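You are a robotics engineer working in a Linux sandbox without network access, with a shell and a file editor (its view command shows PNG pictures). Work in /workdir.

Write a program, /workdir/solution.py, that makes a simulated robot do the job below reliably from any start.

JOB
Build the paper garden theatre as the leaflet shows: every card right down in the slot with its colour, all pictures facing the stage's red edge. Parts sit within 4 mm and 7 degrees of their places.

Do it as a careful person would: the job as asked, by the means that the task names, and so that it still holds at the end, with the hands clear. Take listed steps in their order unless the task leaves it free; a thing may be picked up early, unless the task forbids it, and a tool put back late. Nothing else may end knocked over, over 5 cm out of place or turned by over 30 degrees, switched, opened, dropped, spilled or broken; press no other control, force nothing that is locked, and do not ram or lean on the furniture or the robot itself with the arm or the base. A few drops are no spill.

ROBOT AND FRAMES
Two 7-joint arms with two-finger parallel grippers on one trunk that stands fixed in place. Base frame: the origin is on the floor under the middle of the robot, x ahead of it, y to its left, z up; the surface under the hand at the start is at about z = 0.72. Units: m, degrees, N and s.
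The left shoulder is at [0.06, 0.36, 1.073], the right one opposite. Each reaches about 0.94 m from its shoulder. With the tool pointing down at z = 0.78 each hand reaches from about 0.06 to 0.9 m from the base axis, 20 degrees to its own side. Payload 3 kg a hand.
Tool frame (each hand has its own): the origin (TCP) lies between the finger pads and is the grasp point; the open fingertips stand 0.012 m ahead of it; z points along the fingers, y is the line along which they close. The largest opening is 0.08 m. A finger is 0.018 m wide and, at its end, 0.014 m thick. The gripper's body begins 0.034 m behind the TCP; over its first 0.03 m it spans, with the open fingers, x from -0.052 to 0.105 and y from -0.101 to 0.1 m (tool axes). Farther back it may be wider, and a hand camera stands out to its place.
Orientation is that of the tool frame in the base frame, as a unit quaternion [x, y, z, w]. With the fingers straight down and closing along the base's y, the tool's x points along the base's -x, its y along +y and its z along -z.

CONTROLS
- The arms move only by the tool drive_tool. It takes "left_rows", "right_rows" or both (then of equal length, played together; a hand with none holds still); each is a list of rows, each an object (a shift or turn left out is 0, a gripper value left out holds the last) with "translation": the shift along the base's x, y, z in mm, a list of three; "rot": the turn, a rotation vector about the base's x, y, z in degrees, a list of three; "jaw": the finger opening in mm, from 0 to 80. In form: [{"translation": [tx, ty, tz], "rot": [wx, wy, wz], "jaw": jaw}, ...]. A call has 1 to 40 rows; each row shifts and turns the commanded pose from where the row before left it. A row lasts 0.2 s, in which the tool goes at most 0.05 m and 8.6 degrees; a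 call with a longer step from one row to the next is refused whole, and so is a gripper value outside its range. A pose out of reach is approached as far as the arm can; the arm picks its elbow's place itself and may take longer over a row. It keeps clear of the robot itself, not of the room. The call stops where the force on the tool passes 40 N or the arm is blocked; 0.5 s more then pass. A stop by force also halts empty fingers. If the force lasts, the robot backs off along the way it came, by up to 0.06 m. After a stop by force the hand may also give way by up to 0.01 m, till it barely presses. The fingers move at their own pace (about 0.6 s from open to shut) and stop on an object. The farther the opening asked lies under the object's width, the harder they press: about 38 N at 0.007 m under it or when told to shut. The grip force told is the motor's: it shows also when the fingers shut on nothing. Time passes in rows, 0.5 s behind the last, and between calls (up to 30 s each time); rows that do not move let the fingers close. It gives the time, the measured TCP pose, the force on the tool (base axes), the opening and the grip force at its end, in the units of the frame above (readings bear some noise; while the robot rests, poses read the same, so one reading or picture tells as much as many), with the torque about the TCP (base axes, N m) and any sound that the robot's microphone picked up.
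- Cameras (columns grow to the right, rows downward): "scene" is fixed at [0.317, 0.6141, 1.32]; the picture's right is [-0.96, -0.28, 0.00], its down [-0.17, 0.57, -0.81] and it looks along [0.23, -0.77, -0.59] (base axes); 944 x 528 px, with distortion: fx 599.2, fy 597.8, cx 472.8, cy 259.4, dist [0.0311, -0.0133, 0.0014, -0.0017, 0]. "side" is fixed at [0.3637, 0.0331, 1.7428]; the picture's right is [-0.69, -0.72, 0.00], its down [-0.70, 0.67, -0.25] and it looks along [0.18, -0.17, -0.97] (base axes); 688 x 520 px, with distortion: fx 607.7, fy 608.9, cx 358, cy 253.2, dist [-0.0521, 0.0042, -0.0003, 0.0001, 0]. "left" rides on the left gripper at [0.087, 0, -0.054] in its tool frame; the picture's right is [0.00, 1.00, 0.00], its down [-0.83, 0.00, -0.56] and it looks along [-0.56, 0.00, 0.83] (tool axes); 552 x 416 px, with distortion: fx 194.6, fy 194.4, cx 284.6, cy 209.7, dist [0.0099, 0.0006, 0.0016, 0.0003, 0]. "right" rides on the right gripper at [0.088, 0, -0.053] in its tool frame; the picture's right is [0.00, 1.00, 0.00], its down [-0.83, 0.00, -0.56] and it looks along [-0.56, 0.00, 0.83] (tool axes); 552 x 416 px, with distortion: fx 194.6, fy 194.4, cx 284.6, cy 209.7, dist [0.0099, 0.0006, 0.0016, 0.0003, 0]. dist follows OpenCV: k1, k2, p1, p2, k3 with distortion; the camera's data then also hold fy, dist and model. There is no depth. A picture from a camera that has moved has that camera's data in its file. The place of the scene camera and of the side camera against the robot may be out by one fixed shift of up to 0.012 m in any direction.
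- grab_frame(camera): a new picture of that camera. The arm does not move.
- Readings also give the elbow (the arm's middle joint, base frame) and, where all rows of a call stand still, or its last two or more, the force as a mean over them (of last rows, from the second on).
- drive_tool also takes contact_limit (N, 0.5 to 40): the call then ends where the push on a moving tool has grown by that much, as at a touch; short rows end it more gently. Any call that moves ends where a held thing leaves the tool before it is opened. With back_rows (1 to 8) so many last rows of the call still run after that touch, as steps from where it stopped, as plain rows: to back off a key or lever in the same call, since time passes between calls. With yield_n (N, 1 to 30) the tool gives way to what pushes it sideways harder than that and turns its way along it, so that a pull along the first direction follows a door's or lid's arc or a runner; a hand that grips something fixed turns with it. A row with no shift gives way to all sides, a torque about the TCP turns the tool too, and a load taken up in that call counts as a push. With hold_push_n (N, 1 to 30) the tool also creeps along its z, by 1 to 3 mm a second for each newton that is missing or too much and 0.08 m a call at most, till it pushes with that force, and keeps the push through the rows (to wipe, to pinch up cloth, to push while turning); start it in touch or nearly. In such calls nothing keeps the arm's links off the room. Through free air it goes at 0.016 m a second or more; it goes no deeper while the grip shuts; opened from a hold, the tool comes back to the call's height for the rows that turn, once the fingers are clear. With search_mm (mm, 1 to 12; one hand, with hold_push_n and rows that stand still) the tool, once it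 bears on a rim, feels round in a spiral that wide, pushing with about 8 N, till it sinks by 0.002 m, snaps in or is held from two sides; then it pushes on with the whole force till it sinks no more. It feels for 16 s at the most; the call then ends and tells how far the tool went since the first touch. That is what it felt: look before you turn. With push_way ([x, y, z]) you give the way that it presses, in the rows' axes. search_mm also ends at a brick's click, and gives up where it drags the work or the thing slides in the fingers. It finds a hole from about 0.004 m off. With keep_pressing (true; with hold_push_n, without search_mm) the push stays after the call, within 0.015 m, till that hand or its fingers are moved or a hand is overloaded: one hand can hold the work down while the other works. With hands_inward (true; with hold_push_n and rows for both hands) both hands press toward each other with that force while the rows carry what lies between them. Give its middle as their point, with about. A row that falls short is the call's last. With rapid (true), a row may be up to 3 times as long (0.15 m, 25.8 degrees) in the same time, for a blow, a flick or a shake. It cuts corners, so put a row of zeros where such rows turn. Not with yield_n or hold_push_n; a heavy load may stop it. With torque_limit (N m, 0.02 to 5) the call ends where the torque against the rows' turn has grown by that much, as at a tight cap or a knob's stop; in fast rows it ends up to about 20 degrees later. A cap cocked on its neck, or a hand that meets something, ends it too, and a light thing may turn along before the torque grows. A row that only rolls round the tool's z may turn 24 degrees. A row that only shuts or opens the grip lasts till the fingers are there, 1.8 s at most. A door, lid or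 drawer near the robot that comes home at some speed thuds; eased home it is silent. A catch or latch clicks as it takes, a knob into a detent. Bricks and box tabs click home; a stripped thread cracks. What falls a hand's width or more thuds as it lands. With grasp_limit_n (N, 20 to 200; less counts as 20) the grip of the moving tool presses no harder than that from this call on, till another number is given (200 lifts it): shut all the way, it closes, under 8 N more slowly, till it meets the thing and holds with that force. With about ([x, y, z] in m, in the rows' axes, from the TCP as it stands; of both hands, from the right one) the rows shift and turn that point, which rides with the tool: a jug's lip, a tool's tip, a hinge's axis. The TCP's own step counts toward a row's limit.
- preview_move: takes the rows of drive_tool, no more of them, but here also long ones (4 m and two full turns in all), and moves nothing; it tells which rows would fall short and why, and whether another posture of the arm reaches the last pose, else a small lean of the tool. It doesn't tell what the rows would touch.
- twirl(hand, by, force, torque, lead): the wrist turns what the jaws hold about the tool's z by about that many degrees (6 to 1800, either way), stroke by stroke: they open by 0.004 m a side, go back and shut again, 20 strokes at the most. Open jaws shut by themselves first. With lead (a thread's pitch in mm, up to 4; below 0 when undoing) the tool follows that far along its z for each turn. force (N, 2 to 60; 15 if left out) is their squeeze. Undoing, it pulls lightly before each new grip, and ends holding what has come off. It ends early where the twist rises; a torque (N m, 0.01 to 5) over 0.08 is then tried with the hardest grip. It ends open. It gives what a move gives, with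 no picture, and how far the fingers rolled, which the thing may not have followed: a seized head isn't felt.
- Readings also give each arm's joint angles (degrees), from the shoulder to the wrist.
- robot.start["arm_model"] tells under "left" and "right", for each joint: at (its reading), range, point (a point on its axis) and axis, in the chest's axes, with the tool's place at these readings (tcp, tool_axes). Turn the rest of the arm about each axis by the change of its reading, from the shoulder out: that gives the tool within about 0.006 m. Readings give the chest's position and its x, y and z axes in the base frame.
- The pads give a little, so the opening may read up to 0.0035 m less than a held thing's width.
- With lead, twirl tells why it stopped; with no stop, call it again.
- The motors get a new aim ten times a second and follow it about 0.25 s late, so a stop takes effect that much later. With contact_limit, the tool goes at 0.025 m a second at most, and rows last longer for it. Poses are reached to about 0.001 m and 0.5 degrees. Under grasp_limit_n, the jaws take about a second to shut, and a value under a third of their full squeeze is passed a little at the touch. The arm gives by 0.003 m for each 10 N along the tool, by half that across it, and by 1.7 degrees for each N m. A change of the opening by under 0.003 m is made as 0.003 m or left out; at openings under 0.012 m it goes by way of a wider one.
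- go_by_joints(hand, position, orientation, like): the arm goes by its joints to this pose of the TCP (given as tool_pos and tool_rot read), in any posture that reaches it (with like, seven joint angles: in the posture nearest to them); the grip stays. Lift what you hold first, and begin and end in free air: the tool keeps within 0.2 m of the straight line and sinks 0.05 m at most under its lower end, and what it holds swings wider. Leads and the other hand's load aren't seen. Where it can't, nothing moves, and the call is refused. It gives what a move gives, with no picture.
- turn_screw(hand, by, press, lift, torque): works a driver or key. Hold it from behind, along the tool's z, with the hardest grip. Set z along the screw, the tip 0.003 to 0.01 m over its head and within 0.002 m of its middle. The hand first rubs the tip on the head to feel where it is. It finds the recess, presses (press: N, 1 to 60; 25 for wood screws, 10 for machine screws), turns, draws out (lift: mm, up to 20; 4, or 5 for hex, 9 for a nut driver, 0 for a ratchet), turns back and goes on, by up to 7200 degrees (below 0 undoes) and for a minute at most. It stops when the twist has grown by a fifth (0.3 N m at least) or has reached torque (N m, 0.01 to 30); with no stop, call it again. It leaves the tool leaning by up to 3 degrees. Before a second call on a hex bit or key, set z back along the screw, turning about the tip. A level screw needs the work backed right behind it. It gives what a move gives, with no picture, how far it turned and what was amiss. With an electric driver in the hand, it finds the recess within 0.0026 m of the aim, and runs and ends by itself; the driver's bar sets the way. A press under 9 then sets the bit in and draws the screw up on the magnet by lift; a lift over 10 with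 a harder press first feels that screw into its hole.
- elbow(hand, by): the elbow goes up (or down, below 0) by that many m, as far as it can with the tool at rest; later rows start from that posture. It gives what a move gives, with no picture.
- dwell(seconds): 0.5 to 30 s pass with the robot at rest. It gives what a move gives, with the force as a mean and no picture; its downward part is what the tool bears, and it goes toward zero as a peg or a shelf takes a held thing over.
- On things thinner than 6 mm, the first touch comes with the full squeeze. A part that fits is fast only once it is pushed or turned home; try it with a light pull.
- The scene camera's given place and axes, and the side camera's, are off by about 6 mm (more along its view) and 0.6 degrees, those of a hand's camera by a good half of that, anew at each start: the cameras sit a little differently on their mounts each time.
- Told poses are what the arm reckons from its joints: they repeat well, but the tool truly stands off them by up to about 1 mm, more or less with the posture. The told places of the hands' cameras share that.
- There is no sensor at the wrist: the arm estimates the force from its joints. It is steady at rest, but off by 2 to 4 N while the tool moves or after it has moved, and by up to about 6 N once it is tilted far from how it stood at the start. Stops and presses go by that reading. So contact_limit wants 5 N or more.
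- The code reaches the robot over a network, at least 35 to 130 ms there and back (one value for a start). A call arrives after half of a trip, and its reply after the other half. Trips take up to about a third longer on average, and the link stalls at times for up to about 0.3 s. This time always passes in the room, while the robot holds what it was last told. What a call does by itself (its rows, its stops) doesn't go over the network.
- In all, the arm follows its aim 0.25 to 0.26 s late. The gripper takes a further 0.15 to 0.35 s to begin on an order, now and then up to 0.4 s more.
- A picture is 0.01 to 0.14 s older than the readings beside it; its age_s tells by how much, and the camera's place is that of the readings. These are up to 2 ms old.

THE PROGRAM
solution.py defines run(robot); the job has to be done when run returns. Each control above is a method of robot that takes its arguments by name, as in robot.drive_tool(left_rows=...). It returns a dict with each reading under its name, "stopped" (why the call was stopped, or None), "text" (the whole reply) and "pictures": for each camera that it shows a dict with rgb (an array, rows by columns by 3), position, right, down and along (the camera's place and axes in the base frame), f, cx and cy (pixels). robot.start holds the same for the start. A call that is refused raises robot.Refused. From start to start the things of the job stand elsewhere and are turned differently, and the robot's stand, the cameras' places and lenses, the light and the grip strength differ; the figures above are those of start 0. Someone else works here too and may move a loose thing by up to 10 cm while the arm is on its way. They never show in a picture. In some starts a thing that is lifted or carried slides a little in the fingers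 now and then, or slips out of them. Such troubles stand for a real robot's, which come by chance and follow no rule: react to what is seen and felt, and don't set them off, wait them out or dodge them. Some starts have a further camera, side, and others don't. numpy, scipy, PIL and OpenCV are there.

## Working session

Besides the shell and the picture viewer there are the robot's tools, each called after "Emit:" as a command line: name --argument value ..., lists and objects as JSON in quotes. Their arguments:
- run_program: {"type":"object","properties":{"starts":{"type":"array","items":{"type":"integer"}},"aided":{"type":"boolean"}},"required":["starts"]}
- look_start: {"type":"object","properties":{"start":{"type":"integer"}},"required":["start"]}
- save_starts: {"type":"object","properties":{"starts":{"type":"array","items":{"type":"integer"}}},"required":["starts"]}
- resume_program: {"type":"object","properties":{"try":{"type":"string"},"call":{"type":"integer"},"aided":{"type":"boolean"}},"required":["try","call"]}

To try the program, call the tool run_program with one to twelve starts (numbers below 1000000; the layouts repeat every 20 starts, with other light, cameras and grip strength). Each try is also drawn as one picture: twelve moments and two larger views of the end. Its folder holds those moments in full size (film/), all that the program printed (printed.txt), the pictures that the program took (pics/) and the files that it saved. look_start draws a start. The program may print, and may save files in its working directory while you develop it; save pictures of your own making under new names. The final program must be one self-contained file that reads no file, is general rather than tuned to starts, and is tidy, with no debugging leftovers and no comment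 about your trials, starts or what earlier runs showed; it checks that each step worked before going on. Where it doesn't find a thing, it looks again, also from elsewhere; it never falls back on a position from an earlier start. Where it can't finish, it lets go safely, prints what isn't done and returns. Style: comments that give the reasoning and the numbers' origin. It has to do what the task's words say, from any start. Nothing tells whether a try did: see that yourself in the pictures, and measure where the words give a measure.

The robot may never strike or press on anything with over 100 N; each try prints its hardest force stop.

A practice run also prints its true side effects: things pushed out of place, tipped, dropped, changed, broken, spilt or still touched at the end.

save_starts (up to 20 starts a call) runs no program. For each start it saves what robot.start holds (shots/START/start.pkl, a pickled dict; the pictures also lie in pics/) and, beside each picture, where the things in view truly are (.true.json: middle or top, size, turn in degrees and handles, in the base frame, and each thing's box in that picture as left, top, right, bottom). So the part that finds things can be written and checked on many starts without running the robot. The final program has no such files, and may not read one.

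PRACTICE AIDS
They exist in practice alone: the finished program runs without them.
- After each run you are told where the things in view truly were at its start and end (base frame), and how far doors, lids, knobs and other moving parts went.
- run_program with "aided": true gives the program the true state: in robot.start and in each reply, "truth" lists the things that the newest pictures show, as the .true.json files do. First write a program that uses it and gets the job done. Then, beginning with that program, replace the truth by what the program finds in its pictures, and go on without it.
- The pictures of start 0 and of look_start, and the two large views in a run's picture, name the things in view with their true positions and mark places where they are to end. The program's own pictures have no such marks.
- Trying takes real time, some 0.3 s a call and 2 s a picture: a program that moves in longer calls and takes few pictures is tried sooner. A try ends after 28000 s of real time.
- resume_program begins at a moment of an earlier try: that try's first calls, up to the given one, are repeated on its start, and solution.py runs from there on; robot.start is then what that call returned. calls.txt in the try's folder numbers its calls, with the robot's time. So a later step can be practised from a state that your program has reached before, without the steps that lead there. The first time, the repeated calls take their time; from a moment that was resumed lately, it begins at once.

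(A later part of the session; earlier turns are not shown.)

```bash
cd /workdir; ls; ls src dev runs; wc -l src/*; cat src/a_geom.py src/b_kit.py
```

```text
__pycache__
dev
pics
runs
shots
solution.py
src
start0
v
dev:
M0.pkl
M7.pkl
M7b.pkl
M7c.pkl
base.py
cal0.py
common.py
e1.py
e2.py
e3.py
e4.py
e5.py
e6.py
flat.pkl
h.py
kin.py
lib.py
m1.py
m2.py
m3.py
m4.py
m5.py
m6.py
mk.sh
q.pkl
t1.py
t10.py
t11.py
t2.py
t3.py
t4.py
t5.py
t6.py
t7.py
t8.py
t9.py
v0.py
wrap.py

runs:
002_start14
003_start0
004_start0
005_start0
005_start10
005_start11
005_start12
005_start14
005_start16
005_start17
005_start19
005_start4
005_start5
005_start7
005_start8
006_start0
006_start17
007_start29
007_start3
007_start41
007_start54
007_start8
008_start12
009_start0
009_start1
010_start0
010_start1

src:
a_geom.py
b_kit.py
c_vision.py
d_room.py
e_grips.py
f_hand.py
g_crew.py
h_route.py
i_job.py
   84 src/a_geom.py
  276 src/b_kit.py
  248 src/c_vision.py
   91 src/d_room.py
   66 src/e_grips.py
  132 src/f_hand.py
  315 src/g_crew.py
  139 src/h_route.py
  211 src/i_job.py
 1562 total
import itertools
from collections import namedtuple

import cv2
import numpy as np
from scipy.optimize import least_squares, linear_sum_assignment
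from scipy.spatial.transform import Rotation

# ---------------------------------------------------------------------------
# Poses
# ---------------------------------------------------------------------------


def pose(position=(0, 0, 0), axes=None):
    """A 4 x 4 pose, or a stack of them from stacks of positions and axes."""
    axes = np.eye(3) if axes is None else np.asarray(axes)
    out = np.zeros(np.broadcast_shapes(np.shape(position)[:-1], axes.shape[:-2]) + (4, 4))
    out[..., :3, :3], out[..., :3, 3], out[..., 3, 3] = axes, position, 1
    return out


def shift(x=0.0, y=0.0, z=0.0):
    return pose(np.stack(np.broadcast_arrays(x, y, z), -1))


def turn(x=0.0, y=0.0, z=0.0):
    """A turn by a rotation vector in degrees."""
    vectors = np.stack(np.broadcast_arrays(x, y, z), -1)
    axes = Rotation.from_rotvec(vectors.reshape(-1, 3), degrees=True).as_matrix()
    return pose(axes=axes.reshape(vectors.shape + (3,)))


def inverse(a):
    axes = np.swapaxes(a[..., :3, :3], -1, -2)
    return pose(-(axes @ a[..., :3, 3:])[..., 0], axes)


def place(a, points):
    """A point or a list of points as a pose, or each of a stack of poses, places them."""
    origin = a[..., :3, 3] if np.ndim(points) == 1 else a[..., None, :3, 3]
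    return np.asarray(points, float) @ np.swapaxes(a[..., :3, :3], -1, -2) + origin


def step(six):
    """Three shifts and three turns as a pose."""
    six = np.moveaxis(six, -1, 0)
    return shift(*six[:3]) @ turn(*six[3:])


def six_of(a):
    turned = Rotation.from_matrix(a[..., :3, :3]).as_rotvec(degrees=True)
    return np.concatenate([a[..., :3, 3], turned], -1)


def norm(v):
    return np.linalg.norm(v, axis=-1)


def dot(a, b):
    return (a * b).sum(-1)


def unit(v):
    return v / np.maximum(norm(v), 1e-9)[..., None]


def arccos(c):
    return np.degrees(np.arccos(np.clip(c, -1, 1)))


def wrapped(degrees):
    return (degrees + 180) % 360 - 180


def angle_between(a, b):
    return arccos(((a[..., :3, :3] * b[..., :3, :3]).sum((-1, -2)) - 1) / 2)


def distance_between(a, b):
    return norm(a[..., :3, 3] - b[..., :3, 3])


def grid(*ranges):
    return np.stack(np.meshgrid(*ranges, indexing="ij"), -1).reshape(-1, len(ranges))


# ---------------------------------------------------------------------------
# The kit. Sizes and colours are the printed kit's own, measured on its cards.
# A card's frame: x to the right as its picture is seen, y up from its foot,
# z out of the picture. The stage's frame: origin on its top in the middle of
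# the third long slot, x away from the red edge, z up.
# ---------------------------------------------------------------------------

CARD = 3.0            # thickness of every card
TAB = 13.0            # the tab that goes into a slot
STAGE_HEIGHT = 17.0   # the stage's top over the board
BOARD = 6.0           # the board's top over the table
RASTER = 4            # cells per mm of a drawn shape

CREAM, WOOD, LAWN = (235, 226, 204), (177, 146, 109), (175, 190, 144)
LEAF, BARK = (88, 140, 78), (116, 80, 58)


def oval(x, y, a, b=None, angle=0.0, start=0.0, end=360.0):
    t = np.radians(np.linspace(start, end, 33))
    points = np.c_[a * np.cos(t), (b or a) * np.sin(t), 0 * t]
    return place(turn(z=angle), points)[:, :2] + (x, y)


def box(x0, x1, y0, y1):
    return np.array([(x0, y0), (x1, y0), (x1, y1), (x0, y1)], float)


def mirrored(half):
    half = np.array(half, float)
    return np.vstack([half, half[::-1] * (-1, 1)])


def petals(y, count, first, ring, a, b):
    angles = first + np.arange(count) * 360 / count
    return [oval(ring * np.cos(np.radians(t)), y + ring * np.sin(np.radians(t)), a, b, t)
            for t in angles]


def notch(x, y, depth, mouth):
    """A 3.6 mm cut with a chamfered mouth; depth above 0 cuts upward."""
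    way, lip = np.sign(depth), mouth / 2 - 1.8
    return mirrored([(mouth / 2, -way), (mouth / 2, 0), (1.8, way * lip), (1.8, depth)]) + (x, y)


def along_edge(ring, spacing):
    """Evenly spaced points on a closed line, and its direction at each."""
    ring = np.vstack([ring, ring[:1]])
    run = np.r_[0, np.cumsum(np.linalg.norm(np.diff(ring, axis=0), axis=1))]
    count = max(int(run[-1] / spacing), 4)
    at = (np.arange(count) + 0.5) * run[-1] / count
    sides = np.minimum(np.searchsorted(run, at), len(ring) - 1)
    points = np.c_[np.interp(at, run, ring[:, 0]), np.interp(at, run, ring[:, 1])]
    return points, unit(ring[sides] - ring[sides - 1])


def chroma(rgb):
    """Colour without brightness: red against green, yellow against blue."""
    r, g, b = np.moveaxis(np.log(np.asarray(rgb, np.float32) + 12), -1, 0)
    return np.stack([r - g, (r + g) / 2 - b], -1)


class Shape:
    """A flat shape of some thickness, with a picture on its +z face."""

    def __init__(self, plain, cuts=(), paint=(), border=0.0, lines=(), colour=CREAM,
                 back=CREAM, faces=(-CARD / 2, CARD / 2)):
        self.faces, self.back = faces, chroma(back)
        self.corner = np.vstack(list(plain) + [s for _, art in paint for s in art]).min(0) - 12
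        size = self.cell(np.vstack(list(plain) + [s for _, art in paint for s in art]).max(0) + 12)
        solid = np.zeros(size[::-1].astype(int), np.uint8)
        picture = np.full(solid.shape + (3,), colour, np.uint8)
        for ink, art in paint:
            self.fill(picture, art, ink)
            self.fill(solid, art, 1)
        # A small card is cut out round its figure, leaving a border, above the tab.
        self.lines = list(lines) + (self.rings_of(solid) if border else [])
        solid = np.uint8(cv2.distanceTransform(1 - solid, cv2.DIST_L2, 5) < border * RASTER)
        solid[:int(self.cell((0, TAB))[1] + 0.5)] = 0
        self.fill(solid, plain, 1)
        cv2.drawContours(solid, cv2.findContours(solid, cv2.RETR_EXTERNAL, 1)[0], -1, 1, -1)
        self.fill(solid, cuts, 0)
        self.rings = self.rings_of(solid)
        self.distance = (cv2.distanceTransform(1 - solid, cv2.DIST_L2, 5)
                         - cv2.distanceTransform(solid, cv2.DIST_L2, 5)) / RASTER
        self.low, self.high = np.vstack(self.rings).min(0), np.vstack(self.rings).max(0)
        self.middle = np.r_[(self.low + self.high) / 2, np.mean(faces)]
        self.span = np.linalg.norm(self.high - self.low)
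        self.radius = np.hypot(self.span, faces[1] - faces[0]) / 2
        self.edges = {"coarse": self.edge_points(self.span / 16),
                      "fine": self.edge_points(min(self.span / 45, 3.0))}
        spots = self.inner_points(np.sqrt(solid.sum() / 45) / RASTER, 1.0)
        cells = self.cell(spots).astype(int)
        self.spots, self.colours = spots, chroma(picture[cells[:, 1], cells[:, 0]])
        # Points on the rims, for clearances.
        rim = np.vstack([along_edge(ring, 4.0)[0] for ring in self.rings])
        levels = np.linspace(*faces, 2 + int((faces[1] - faces[0]) / 10))
        self.skin = np.vstack([np.c_[rim, np.full(len(rim), z)] for z in levels])

    def cell(self, points):
        return (np.asarray(points) - self.corner) * RASTER

    def fill(self, image, polygons, value):
        for polygon in polygons:
            cv2.fillPoly(image, [np.round(16 * (self.cell(polygon) - 0.5)).astype(np.int32)],
                         value, shift=4)

    def rings_of(self, image):
        return [(cv2.approxPolyDP(ring, 1.0, True)[:, 0] + 0.5) / RASTER + self.corner
                for ring in cv2.findContours(image, cv2.RETR_LIST, 1)[0] if len(ring) > 10 * RASTER]

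    def outside(self, points):
        """Distance of points from the outline, in its plane; below 0 inside."""
        cells = self.cell(points[..., :2])
        near = np.clip(cells, 0, np.array(self.distance.shape[::-1]) - 1)
        return (self.distance[near[..., 1].astype(int), near[..., 0].astype(int)]
                + np.linalg.norm(cells - near, axis=-1) / RASTER)

    def gap(self, points):
        """Distance of points from the solid."""
        return np.maximum(self.outside(points), np.maximum(self.faces[0] - points[..., 2],
                                                           points[..., 2] - self.faces[1]))

    def inner_points(self, spacing, margin):
        points = grid(*(np.arange(a + spacing / 2, b, spacing) for a, b in zip(self.low, self.high)))
        return points[self.outside(points) < -margin]

    def edge_points(self, spacing):
        """Points and directions of the cut edge and of printed lines, and which are printed."""
        walks = [along_edge(ring, spacing) for ring in self.rings + self.lines]
        printed = [np.full(len(w[0]), i >= len(self.rings)) for i, w in enumerate(walks)]
        return (np.vstack([w[0] for w in walks]), np.vstack([w[1] for w in walks]),
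                np.concatenate(printed))


def figure(*paint):
    foot = mirrored([(6.8, 0), (8, 2), (8, TAB), (10, TAB), (10, TAB + 3)])
    return Shape([foot], paint=paint, border=1.5)


def flower(*head):
    stalk = [box(-1.9, 1.9, 12, 40), oval(-6.1, 24.6, 9.3, 4, -56), oval(6.1, 26.2, 9.9, 4, 56)]
    return figure((LEAF, stalk), *head)


def wide_card(colour, window=None, paint=()):
    outline = mirrored([(58.5, 0), (60, 2.5), (60, TAB), (72, TAB), (72, 113)])
    cuts = [notch(x, 113, -8, 7) for x in (-56, 56)]
    if window:
        half, top = window
        cuts.append(np.vstack([[(-half, 20), (half, 20)], oval(0, 62, half, top - 62, end=180)]))
    return Shape([outline], cuts, paint, colour=colour)


def comb():
    cuts = [notch(x, 0, 11, 12) for x in range(-60, 61, 30)] + [notch(x, 32, -8, 7) for x in (-69, 69)]
    return Shape([box(-76, 76, 0, 32)], cuts, colour=(125, 62, 62), back=(125, 62, 62))


class Block:
    """A plain box that is only kept clear of and not looked for."""

    def __init__(self, x0, x1, y0, y1, z0, z1):
        self.low, self.high, self.faces = np.array([x0, y0]), np.array([x1, y1]), (z0, z1)
        first, last = np.array([x0, y0, z0]), np.array([x1, y1, z1])
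        self.middle, self.half = (first + last) / 2, (last - first) / 2
        self.radius = norm(self.half)
        self.skin = np.vstack([grid(*(np.linspace(a, b, min(2 + int((b - a) / 8), 20) if i == edge else 2)
                                      for i, (a, b) in enumerate(zip(first, last))))
                               for edge in range(3)])

    def outside(self, points):
        return (np.abs(points[..., :2] - self.middle[:2]) - self.half[:2]).max(-1)

    def gap(self, points):
        beyond = np.abs(points - self.middle) - self.half
        return norm(np.maximum(beyond, 0)) + np.minimum(beyond.max(-1), 0)


# A card that stands on the stage's top with its picture toward the red edge.
UPRIGHT = pose(axes=[[0, 0, -1], [-1, 0, 0], [0, 1, 0]])


class Thing:
    """A shape and where it is; for a part also where it belongs."""

    def __init__(self, name, shape, seat=None, entry=TAB, where=None):
        self.name, self.shape, self.pose = name, shape, where
        self.seat = seat      # its place in the stage's frame
        self.entry = entry    # how far it sinks from the first touch to its seat
        self.last = None      # where a lost part was last known to be


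def kit_parts():
    """The parts in the leaflet's order; each slot is the one with the part's colour."""
    cards = [
        ("bird", 45, -17, figure(
            (BARK, [box(-3.9, 3.9, TAB, 32)]),
            ((66, 108, 175), [oval(0, 39, 9.9, 7.9, 15), oval(6.9, 48, 5.3),
                              [(-15, 49), (-15, 41.7), (-9.4, 37), (-8.7, 42.4)]]),
            ((228, 158, 60), [[(10.6, 50), (14.7, 48.4), (10.6, 46.5)]]))),
        ("tree", 45, 16, figure(
            ((176, 98, 62), [mirrored([(6, TAB), (7.9, 24)])]),
            (BARK, [box(-1.8, 1.8, 24, 38)]),
            ((58, 112, 58), [oval(0, 49.1, 12.8)]))),
        ("butterfly", 15, -26, flower(
            ((214, 116, 42), [oval(s * 8.4, 52.8, 8, 5.7, s * 45) for s in (-1, 1)]
             + [oval(s * 6.2, 42, 5.2, 4.2, -s * 45) for s in (-1, 1)]),
            ((62, 46, 38), [oval(0, 47.3, 1.7, 8.8)]))),
        ("lupin", 15, 27, flower(
            ((128, 88, 160), [mirrored([(8, 32), (10.2, 36), (4.6, 60.5), (3, 62)])]))),
        ("tulip", -15, -36, flower(
            ((218, 176, 50), [oval(s * 5.1, 49.4, 5.5, 10.8, -s * 12) for s in (-1, 0, 1)]))),
        ("daisy", -15, 36, flower(
            ((240, 238, 232), petals(48.2, 10, 0, 7.5, 5.5, 2.9)),
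            ((218, 170, 45), [oval(0, 48.2, 3.9)]))),
        ("watering can", -78, -50, figure(
            ((62, 150, 150), [box(-9, 7, TAB, 40), oval(-9, 28.2, 6.1, 6.7), oval(13, 37.2, 2.2),
                              [(7, 19.5), (15, 36.3), (11, 38), (7, 28)]]))),
        ("toadstool", -78, 45, figure(
            ((218, 200, 156), [box(-6, 6, TAB, 32)]),
            ((175, 68, 60), [oval(0, 31.2, 15, end=180)]))),
        ("rose", -45, -41, flower(
            ((212, 126, 148), petals(47.2, 5, 90, 6.7, 5.8, 5.8) + [oval(0, 47.2, 5)]))),
        ("gate", -45, 0, figure(
            ((140, 94, 58), [mirrored([(3.3, TAB), (3.3, 40), (0, 44.6)]) + (x, 0)
                             for x in (-11.4, -3.8, 3.8, 11.4)]))),
        ("backdrop", 60, 0, wide_card((165, 198, 222), paint=[
            ((140, 180, 105), [box(-72, 72, 0, 54)])])),
        ("green arch", 30, 0, wide_card((140, 185, 120), (37, 87))),
        ("yellow arch", 0, 0, wide_card((232, 208, 110), (44, 91))),
        ("purple arch", -30, 0, wide_card((180, 152, 205), (52, 94))),
        ("pink arch", -60, 0, wide_card((235, 160, 175), (59, 98))),
    ]
    parts = [Thing(name, shape, shift(x, y, -TAB) @ UPRIGHT) for name, x, y, shape in cards]
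    # The wide cards stand 100 mm over the stage. A comb's 11 mm notches go into
    # their 8 mm ones, and the sign's 8 mm notches into the combs' 8 mm ones.
    for name, y in (("right comb", -56), ("left comb", 56)):
        parts.append(Thing(name, comb(), shift(0, y, 80.5) @ turn(z=90) @ UPRIGHT, entry=19.5))
    sign = Shape([box(-69, 69, 0, 22), oval(0, 22, 50, 18, end=180)],
                 [notch(x, 0, 8, 7) for x in (-56, 56)],
                 [((215, 110, 125), [oval(x, 13, 7) for x in (-39, 39)] + [oval(0, 29, 5)])],
                 lines=[oval(x, 13, 7) for x in (-39, 39)])
    return parts + [Thing("sign", sign, shift(-69, 0, 96.5) @ UPRIGHT, entry=16.0)]


def stage_shape(parts):
    """The stage with its coloured dots, which lie symmetric and so measure best."""
    dots = []
    for part in parts:
        x, y = part.seat[:2, 3]
        if part.entry == TAB and part.shape.span > 100:
            dots += [oval(x, -71, 5.3), oval(x, 71, 5.3)]
        elif part.entry == TAB:
            dots.append(oval(x - 8, y, 4.2))
    return Shape([box(-95, 75, -80, 80)], lines=dots, colour=LAWN, faces=(-STAGE_HEIGHT, 0))


# The gripper, in its tool frame, from the robot's description; a finger thickens
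# from 14 mm at its pad toward its root. Profiles are drawn in the tool's y and z.
PROFILE = pose(axes=[[0, 0, 1], [1, 0, 0], [0, 1, 0]])
SIDES = turn(z=[0, 180])
FINGERTIP = 12.0
FINGER = Shape([[(0, FINGERTIP), (14, FINGERTIP), (14, -4), (24, -20), (29, -34), (0, -34)]],
               faces=(-9.5, 9.5))
PALM = Block(-101, 101, -100, -34, -33, 33)
BRACKETS = Block(-32, 32, -95, -34, -52, 105)
WRIST = Block(-60, 60, -270, -100, -60, 60)
PAD = np.array([(x, 0, z) for x in (-7, -3.5, 0, 3.5, 7) for z in (-3, 0, 3, 6, 9)], float)


def gripper(tool, jaw):
    """The solids of a gripper; its camera sits inside the last one."""
    fingers = [Thing("finger", FINGER, where=tool @ side @ shift(y=jaw / 2) @ PROFILE) for side in SIDES]
    return fingers + [Thing("hand", shape, where=tool @ PROFILE) for shape in (PALM, WRIST, BRACKETS)]
```

```bash
cd /workdir; cat src/c_vision.py src/d_room.py src/e_grips.py
```

```text
# ---------------------------------------------------------------------------
# Seeing: known shapes are matched to the edges and colours of pictures
# ---------------------------------------------------------------------------

ZOOM = 2     # pictures are straightened at twice their size, for sub-pixel edges
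COARSE = 4   # what hides what is kept for every fourth of those pixels


class View:
    """One picture from a hand's camera."""

    def __init__(self, picture, tool):
        self.tool, self.fixed = tool, []   # fixed: the hands, as they stood in the way
        axes = np.stack([picture[k] for k in ("right", "down", "along")], 1)
        # The camera's told axes are finer than the tool's, but its told place has
        # an error that doesn't turn with the hand: hang it on the tool's place.
        self.anchor = pose(tool[:3, 3], Rotation.from_matrix(axes).as_matrix())
        self.told_mount = shift(*place(inverse(self.anchor), 1000 * np.array(picture["position"])))
        self.pose = self.anchor @ self.told_mount
        self.white = np.zeros(2, np.float32)
        f, cx, cy = (picture[k] for k in ("f", "cx", "cy"))
        self.f, self.centre = ZOOM * f, np.float32([ZOOM * cx, ZOOM * cy])
        self.size = ZOOM * np.array(picture["rgb"].shape[1::-1])
        lens = np.array([[f, 0, cx], [0, picture.get("fy", f), cy], [0, 0, 1]])
        ideal = np.array([[self.f, 0, ZOOM * cx], [0, self.f, ZOOM * cy], [0, 0, 1]])
        maps = cv2.initUndistortRectifyMap(lens, np.array(picture.get("dist", np.zeros(5)), float),
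                                           None, ideal, self.size.tolist(), cv2.CV_32FC1)
        self.rgb = cv2.remap(np.ascontiguousarray(picture["rgb"]), *maps, cv2.INTER_CUBIC,
                             borderMode=cv2.BORDER_REPLICATE)
        smooth = cv2.GaussianBlur(self.rgb.astype(np.float32), (0, 0), 1.0)
        self.chroma = chroma(smooth)
        # Gradients of logarithms are the same in sun and shade; colour counts for
        # more than brightness, since shadows have little of it.
        layers = np.dstack([np.log(smooth + 12).mean(-1), 1.5 * self.chroma])
        gx, gy = (cv2.Sobel(layers, -1, *way, scale=ZOOM / 8) for way in ((1, 0), (0, 1)))
        xx, xy, yy = (gx * gx).sum(-1), (gx * gy).sum(-1), (gy * gy).sum(-1)
        self.strength = np.dstack([xx - yy, 2 * xy])
        # Edge direction as a doubled angle, of length 1 for any clear edge; 0.045
        # per pixel is about three times the cameras' grain.
        way = self.strength / (xx + yy + 0.045 ** 2)[..., None]
        self.ways = {0: way}
        self.depth = None

    def edge_ways(self, blur):
        if blur not in self.ways:
            self.ways[blur] = cv2.GaussianBlur(self.ways[0], (0, 0), blur) * np.hypot(1, blur / 3)
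        return self.ways[blur]

    def cover(self, things):
        """Note how far each ray gets before one of these things stops it."""
        pixels = grid(*(np.arange(COARSE / 2, n, COARSE) for n in self.size[::-1]))[:, ::-1]
        rays = np.c_[(pixels - self.centre) / self.f, np.ones(len(pixels))].astype(np.float32)
        lengths = np.linalg.norm(rays, axis=1)
        depth = np.full(len(rays), 1e4, np.float32)
        for thing in things:
            shape, own = thing.shape, inverse(thing.pose) @ self.pose
            eye, middle = own[:3, 3], place(inverse(own), shape.middle)
            tangent = np.sqrt(max(middle @ middle - shape.radius ** 2, 0))
            near = np.flatnonzero((rays @ middle > tangent * lengths) | (tangent == 0))
            ways = rays[near] @ own[:3, :3].T + 1e-9
            ends = np.stack([(np.r_[corner, z] - eye) / ways
                             for corner, z in zip((shape.low, shape.high), shape.faces)])
            first, last = np.maximum(ends.min(0).max(1), 1), ends.max(0).min(1)
            near, ways, first, last = (a[first < last] for a in (near, ways, first, last))
            for share in (0.02, 0.35, 0.65, 0.98):
                at = first + share * (last - first)
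                hit = shape.outside(eye + ways * at[:, None]) < 0.5
                depth[near[hit]] = np.minimum(depth[near[hit]], at[hit])
        depth = depth.reshape(self.size[1] // COARSE, -1)
        self.depth = np.pad(cv2.erode(depth, np.ones((2, 2), np.uint8))[2:-2, 2:-2], 2)
        return self

    def project(self, points):
        """Pixels of points in the camera's frame, and which of them nothing hides."""
        pixels = (points[..., :2] * (self.f / np.maximum(points[..., 2:], 1)) + self.centre)
        pixels = np.clip(pixels, -9, 9999).astype(np.float32)
        limit = cv2.remap(self.depth, pixels / COARSE - 0.5, None, cv2.INTER_NEAREST)
        return pixels, (points[..., 2] < limit + 4) & (points[..., 2] > 25)


def sample(image, pixels):
    return cv2.remap(image, pixels, None, cv2.INTER_LINEAR)


def likeness(seen, colour):
    """1 for the same colour, 0 for another. Strong colours fade most in glare."""
    spread = 0.17 + 0.22 * np.linalg.norm(colour, axis=-1)
    return np.exp(-((seen - colour) ** 2).sum(-1) / (2 * spread ** 2))


def rate(shape, poses, views, blur=0):
    """For each pose: how well edges agree, how well colours do, and the share that shows.

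    Edges give 0 for chance and near 1 for a clean outline. Colours count against
    wood, the colour of board, holders and table alike.
    """
    points, ways, printed = shape.edges["coarse" if blur else "fine"]
    points, ways, spots = (np.float32(a.T) for a in (points, ways, shape.spots))
    sums = np.zeros((6, len(poses)), np.float32)
    for view, start in itertools.product(views, range(0, len(poses), 2000)):
        own = np.float32(inverse(view.pose) @ poses[start:start + 2000])
        middle = own[:, :3, :3] @ np.float32(shape.middle) + own[:, :3, 3]
        inside = np.flatnonzero(np.abs(middle[:, :2]).max(1) < 1.5 * middle[:, 2])
        if not len(inside):
            continue
        own, rows = own[inside], start + inside
        front = (own[:, :3, 2] * middle[inside]).sum(1) < 0
        face = own[:, :3, 3] + own[:, :3, 2] * np.float32(np.where(front, *shape.faces[::-1]))[:, None]
        at = (own[:, :3, :2] @ points + face[..., None]).transpose(0, 2, 1)
        way = own[:, :3, :2] @ ways
        pixels, shows = view.project(at)
        far = np.maximum(at[..., 2], 25)
        dx, dy = ((way[:, i] - at[..., i] / far * way[:, 2]) / far for i in (0, 1))
        length = np.sqrt(dx * dx + dy * dy) + 1e-9
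        seen = sample(view.edge_ways(blur), pixels)
        agree = (seen[..., 0] * (dy * dy - dx * dx) - 2 * seen[..., 1] * dx * dy) / length ** 2
        # Near and square views count most, as they show the most pixels of the shape.
        weight = (length * (front[:, None] | ~printed)) ** 2 * 1e4
        sums[0, rows] += (agree * weight * shows).sum(1)
        sums[1, rows] += (weight * shows).sum(1)
        sums[2, rows] += weight.sum(1)
        pixels, shows = view.project((own[:, :3, :2] @ spots + face[..., None]).transpose(0, 2, 1))
        seen = sample(view.chroma, pixels) - view.white
        wanted = np.where(front[:, None, None], shape.colours, shape.back)
        agree = likeness(seen, wanted) - likeness(seen, chroma(WOOD)) * (1 - likeness(wanted, chroma(WOOD)))
        area = np.abs((own[:, :3, 2] * middle[inside]).sum(1)) / (middle[inside] ** 2).sum(1) ** 1.5
        sums[3, rows] += (agree * shows).mean(1) * area * 1e4
        sums[4, rows] += shows.mean(1) * area * 1e4
        sums[5, rows] += area * 1e4
    # A pose can't win by hiding most of itself, or by lying where views are poor.
    edges = sums[0] / (np.maximum(sums[1], 0.4 * sums[2]) + 0.05 * len(printed))
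    colours = sums[3] / (np.maximum(sums[4], 0.4 * sums[5]) + 0.03)
    return edges, colours, sums[1] / (sums[2] + 1e-6)


def merit(shape, poses, views, blur=0):
    edges, colours, _ = rate(shape, poses, views, blur)
    return edges + 0.5 * colours


def jiggled(shape, poses, sixes):
    """Poses shifted and turned about the shape's middle, in its own axes."""
    return poses @ pose(shape.middle) @ step(sixes) @ pose(-shape.middle)


def climb(shape, poses, views, spread, blurs=(5, 5, 3, 3, 2, 2, 1, 0, 0), tries=80):
    """Improve several poses at once by ever smaller random steps; best first."""
    dice = np.random.default_rng(0)
    poses = np.array(poses)
    for i, blur in enumerate(blurs):
        sixes = dice.normal(size=(len(poses), tries, 6)) * spread * 0.15 ** (i / len(blurs))
        sixes[:, 0] = 0
        tried = jiggled(shape, poses[:, None], sixes)
        merits = merit(shape, tried.reshape(-1, 4, 4), views, blur).reshape(-1, tries)
        poses, merits = tried[np.arange(len(poses)), merits.argmax(1)], merits.max(1)
    order = np.argsort(-merits)
    return poses[order], merits[order]


def best_apart(shape, poses, merits, count, apart):
    """The best poses, leaving out those that lie within 'apart' mm of a better one."""
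    order = np.argsort(-merits)[:200 * count]
    marks = np.array([np.r_[shape.low, 0, 1], np.r_[shape.high, 0, 1], np.r_[shape.middle, 1]])
    spots = poses[order][:, :3] @ marks.T
    free, kept = np.ones(len(order), bool), []
    while free.any() and len(kept) < count:
        kept.append(np.argmax(free))
        free &= np.linalg.norm(spots - spots[kept[-1]], axis=1).max(1) > apart
    return poses[order[kept]]


def edge_offsets(shape, where, view, reach):
    """How many pixels beside the shape's edges the picture has them, with weights and
    with the change of these offsets for each of the six ways that the shape can move."""
    points, ways, printed = shape.edges["fine"]
    own = inverse(view.pose) @ where
    eye = inverse(own)[:3, 3]
    near, far = shape.faces[::-1] if eye[2] > shape.middle[2] else shape.faces
    # The near face shows its whole rim; of the far face only the rim behind a wall
    # that is turned to the camera shows, and a board's shadow blurs a thick one.
    outward = np.c_[ways[:, 1], -ways[:, 0]]
    outward *= np.sign(shape.outside(points + outward) - shape.outside(points - outward))[:, None]
    behind = ~printed & (((eye[:2] - points) * outward).sum(1) > 0) & (abs(far - near) <= CARD)
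    ahead = ~printed | (near > far)
    points = np.vstack([np.c_[points[pick], np.full(pick.sum(), z)]
                        for pick, z in ((ahead, near), (behind, far))])
    at, way = place(own, points), np.vstack([ways[ahead], ways[behind]]) @ own[:3, :2].T
    pixels, shows = (a[0] for a in view.project(at[None]))
    flat = at[:, :2] / np.maximum(at[:, 2:], 25)
    along = way[:, :2] - flat * way[:, 2:]
    normal = unit(np.c_[along[:, 1], -along[:, 0]])
    steps = np.linspace(-reach, reach, 17)
    seen = sample(view.strength, np.float32(pixels[:, None] + normal[:, None] * steps[:, None]))
    nx, ny = normal[:, :1], normal[:, 1:]
    energy = np.maximum(seen[..., 0] * (nx * nx - ny * ny) + 2 * seen[..., 1] * nx * ny, 0)
    pull = energy ** 1.5 * np.exp(-(1.3 * steps / reach) ** 2) + 1e-12
    weights = shows * energy.max(1) / (energy.max(1) + 0.03 ** 2)
    weights *= np.minimum(np.linalg.norm(along, axis=1), 1)
    slope = np.c_[normal, -(normal * flat).sum(1)] * view.f / np.maximum(at[:, 2:], 25) @ own[:3, :3]
    return (pull @ steps / pull.sum(1), weights,
            np.c_[slope, np.radians(np.cross(points, slope))])


def fit(shape, guess, views, sigma, reaches=(6, 5, 4, 3, 3)):
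    """Least squares on the edges, held to the guess by sigma (mm and degrees, own axes).
    Returns the pose and its covariance."""
    where, prior = guess, np.diag(1 / np.square(np.array(sigma, float)))
    for reach in reaches:
        offsets, weights, slopes = (np.concatenate(a) for a in zip(
            *[edge_offsets(shape, where, view, reach) for view in views]))
        strayed, change = six_of(inverse(guess) @ where), np.zeros(6)
        for scale in (0.4, 0.2, 0.2, 0.2):
            robust = weights / (1 + ((offsets - slopes @ change) / (scale * reach)) ** 2)
            known = slopes.T @ (slopes * robust[:, None]) + prior
            change = np.linalg.solve(known, slopes.T @ (robust * offsets) - prior @ strayed)
        where = where @ step(change)
    return where, np.linalg.inv(known)


def hand_eye(shape, stage, views, mount):
    """The camera's place on its hand, and the stage's pose, from views of the stage.

    Half turns of the hand tell a shifted camera from a shifted stage, and leans tell
    its height. Told poses scatter by about 0.3 mm and 0.05 degrees between postures.
    """
    guess, values = (mount, stage), np.zeros(12)
    for reaches in ((20, 16, 12, 10, 8, 6, 5, 4, 3), (8, 6, 5, 4, 3, 3)):
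        sights = []
        for view in views:
            view.pose = view.anchor @ mount
            where, spread = fit(shape, stage, [view], (8, 8, 8, 1, 1, 1), reaches)
            lever = np.eye(6)
            lever[:3, 3:] = np.radians(np.cross(np.eye(3), place(inverse(stage), view.tool[:3, 3])))
            spread += lever @ np.diag(np.repeat([0.3, 0.05], 3) ** 2) @ lever.T
            sights.append((view.anchor, inverse(view.pose) @ where,
                           np.linalg.cholesky(np.linalg.inv(spread)).T))

        def misfit(values):
            camera, back = guess[0] @ step(values[:6]), inverse(guess[1] @ step(values[6:]))
            errors = [weight @ six_of(back @ anchor @ camera @ seen) for anchor, seen, weight in sights]
            # Mounts are off by some 4 mm and 0.4 degrees; the table is level.
            return np.r_[np.ravel(errors), values / (4, 4, 4, 0.4, 0.4, 0.4, 50, 50, 3, 0.15, 0.15, 50)]

        values = least_squares(misfit, values, loss="soft_l1").x
        mount, stage = guess[0] @ step(values[:6]), guess[1] @ step(values[6:])
    return mount, stage


# ---------------------------------------------------------------------------
# What stands where, and how much room there is
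# ---------------------------------------------------------------------------

BOARD_X, BOARD_Y = (-200, 128), (-388, 400)   # the board under the kit, in the stage's frame
HOLDER = 10.0                                 # height of the holders and of the stage's cleats
TALLEST = 113.0 - STAGE_HEIGHT                # a wide card on the board, over the stage's top


def gaps(movers, things, enough=25.0):
    """For each pose of the movers, their least distance from the things, up to 'enough'."""
    least = np.full(len(movers[0].pose), enough)
    for mover, thing in itertools.product(movers, things):
        if thing.shape.gap(place(inverse(thing.pose), place(mover.pose, mover.shape.middle))).min() \
                > mover.shape.radius + enough:
            continue
        there = inverse(thing.pose) @ mover.pose
        pairs = (mover.shape, there, thing.shape), (thing.shape, inverse(there), mover.shape)
        near = np.max([b.gap(place(at, a.middle)) - a.radius for a, at, b in pairs], 0) < least
        if near.any():
            for a, at, b in pairs:
                least[near] = np.minimum(least[near], b.gap(place(at[near], a.skin)).min(1))
    return least


def open_lines(eyes, points, things):
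    """For each eye, the share of the points that no thing hides from it."""
    clear = np.ones((len(eyes), len(points)), bool)
    for thing in things:
        shape, back = thing.shape, inverse(thing.pose)
        starts = place(back, points)
        ways = place(back, eyes)[:, None] - starts + 1e-9
        ends = np.stack([(np.r_[corner, z] - starts) / ways
                         for corner, z in zip((shape.low, shape.high), shape.faces)])
        first, last = np.maximum(ends.min(0).max(-1), 0), np.minimum(ends.max(0).min(-1), 1)
        clear &= (first >= last) | (shape.outside(starts + ways * (first + last)[..., None] / 2) > 0)
    return clear.mean(1)


class Room:
    """The stage, the parts and the furniture. All of it goes where the stage goes, since
    holders and cleats are on one loose board."""

    def __init__(self):
        self.parts = kit_parts()
        self.stage = Thing("stage", stage_shape(self.parts))
        self.fittings, self.furniture = [], []

    def set_stage(self, where):
        if self.stage.pose is None:
            floor, (x0, x1), (y0, y1) = -STAGE_HEIGHT, BOARD_X, BOARD_Y
            top = floor - BOARD
            self.fittings = [Thing("cleats", Block(-103, 83, -88, 88, floor, floor + HOLDER), where=where)]
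            # The leaflet leans back by 35 degrees behind the board. Nothing is looked at
            # farther than 0.3 m from the board's ends, so the hands keep within that.
            self.furniture = [
                Thing("board", Block(x0, x1, y0, y1, top, floor), where=where),
                Thing("table", Block(x0 - 25, x1 + 300, y0 - 300, y1 + 300, top - 40, top), where=where),
                Thing("leaflet", Block(0, 60, y0, y1, 0, 300), where=where @ shift(x1 + 10, 0, top) @ turn(y=35)),
                Thing("bound", Block(-600, 600, y0 - 400, y0 - 300, -100, 700), where=where),
                Thing("bound", Block(-600, 600, y1 + 300, y1 + 400, -100, 700), where=where)]
        else:
            change = where @ inverse(self.stage.pose)
            for thing in self.fittings + self.furniture + self.parts:
                if thing.pose is not None:
                    thing.pose = change @ thing.pose
        self.stage.pose = where

    def add_holder(self, part):
        """A holder is 16 mm thick and ends 6 mm beyond the card's foot."""
        half = part.shape.skin[part.shape.skin[:, 1] < HOLDER, 0].max() + 6
        self.fittings.append(Thing("holder", Block(-half, half, 0, HOLDER, -8, 8), where=part.pose))

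    def kit(self, *but):
        return [thing for thing in self.parts + self.fittings + [self.stage]
                if thing.pose is not None and thing not in but]

    def seat_of(self, part):
        return self.stage.pose @ part.seat

    def misplacement(self, part):
        """How far a part's middle is from its place, and by how much it is turned."""
        middle = pose(part.shape.middle)
        return (distance_between(part.pose @ middle, self.seat_of(part) @ middle),
                angle_between(part.pose, self.seat_of(part)))

    def is_home(self, part):
        """The job allows 4 mm and 7 degrees; a millimetre and a degree are left for seeing."""
        return part.pose is not None and np.all(np.less(self.misplacement(part), (3, 6)))


# ---------------------------------------------------------------------------
# Ways to hold a card
# ---------------------------------------------------------------------------

# The tool's poses in the card's frame, the widths between the pads, and how poor each is.
Grips = namedtuple("Grips", "poses widths costs")


def lever_cost(shape, poses):
    """Far from the card's middle, and most of all sideways, a grip lets it turn."""
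    return norm(poses[:, :2, 3] - shape.middle[:2]) / 150 + np.abs(poses[:, 0, 3]) / 100


def face_grips(shape):
    """The pads on the two faces, the fingers coming over the edge from any side."""
    spacing = shape.span / 24
    u, v, lean = grid(spacing * np.arange(-12, 13), np.arange(1, shape.high[1], 3),
                      [0, 10, -10, 20, -20, 30, -30, 45, -45, 60, -60, 90, -90, 135, -135, 180]).T
    poses = shift(u, v) @ turn(z=lean) @ turn(x=90)
    covered = np.clip(0.5 - shape.outside(place(poses, PAD)) / 3, 0, 1).mean(1)
    poses = (poses[covered > 0.55, None] @ SIDES).reshape(-1, 4, 4)
    costs = 4 * (1 - np.repeat(covered[covered > 0.55], 2)) + lever_cost(shape, poses)
    clear = gaps(gripper(poses, CARD)[2:], [Thing("card", shape, where=np.eye(4))], 6.0) >= 6
    return Grips(poses[clear], np.full(clear.sum(), CARD), costs[clear])


def edge_grips(shape):
    """The fingertips on two facing edges, for a card that lies on one face. The tips
    end 1 mm short of that face."""
    rim = np.vstack([along_edge(ring, 0.4)[0] for ring in shape.rings])
    points = np.vstack([rim, shape.inner_points(1.0, 0.0)])
    found = []
    for angle in range(0, 180, 10):
        frame = turn(z=angle)
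        along, across = (points @ frame[:2, :2]).T
        for track in np.arange(along.min() - 4, along.max() + 4, shape.span / 35):
            under = np.flatnonzero(np.abs(along - track) < FINGER.faces[1])
            under = under[np.argsort(across[under])]
            for piece in np.split(under, 1 + np.flatnonzero(np.diff(across[under]) > 3)):
                first, last = across[piece[[0, -1]]]
                touches = [along[piece[np.abs(across[piece] - end) < 0.5]] for end in (first, last)]
                start, end = max(t.min() for t in touches), min(t.max() for t in touches)
                aside = abs((start + end) / 2 - track)
                # The two touches must face each other, well inside the fingers' width.
                if 6 < last - first < 50 and end - start > 1 and aside < 5:
                    cost = 1.5 * max(1 - (end - start) / 10, 0) + aside / 10
                    found += [(frame @ shift(track, (first + last) / 2) @ face @ side
                               @ shift(z=CARD / 2 - 1 - FINGERTIP), last - first, cost)
                              for face in turn(x=[0, 180]) for side in SIDES]
    if not found:
        return Grips(np.zeros((0, 4, 4)), np.zeros(0), np.zeros(0))
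    poses, widths, costs = map(np.array, zip(*found))
    clear = gaps(gripper(poses, opening(widths)), [Thing("card", shape, where=np.eye(4))], 4.0) >= 4
    return Grips(poses[clear], widths[clear], (costs + lever_cost(shape, poses))[clear])


def opening(width):
    """The opening on the way in and out: 6 mm of air on either side."""
    return width + 12


def tipped(degrees):
    """A card tipped forward or back in the play of its slot."""
    return shift(y=3) @ turn(x=degrees) @ shift(y=-3)
```

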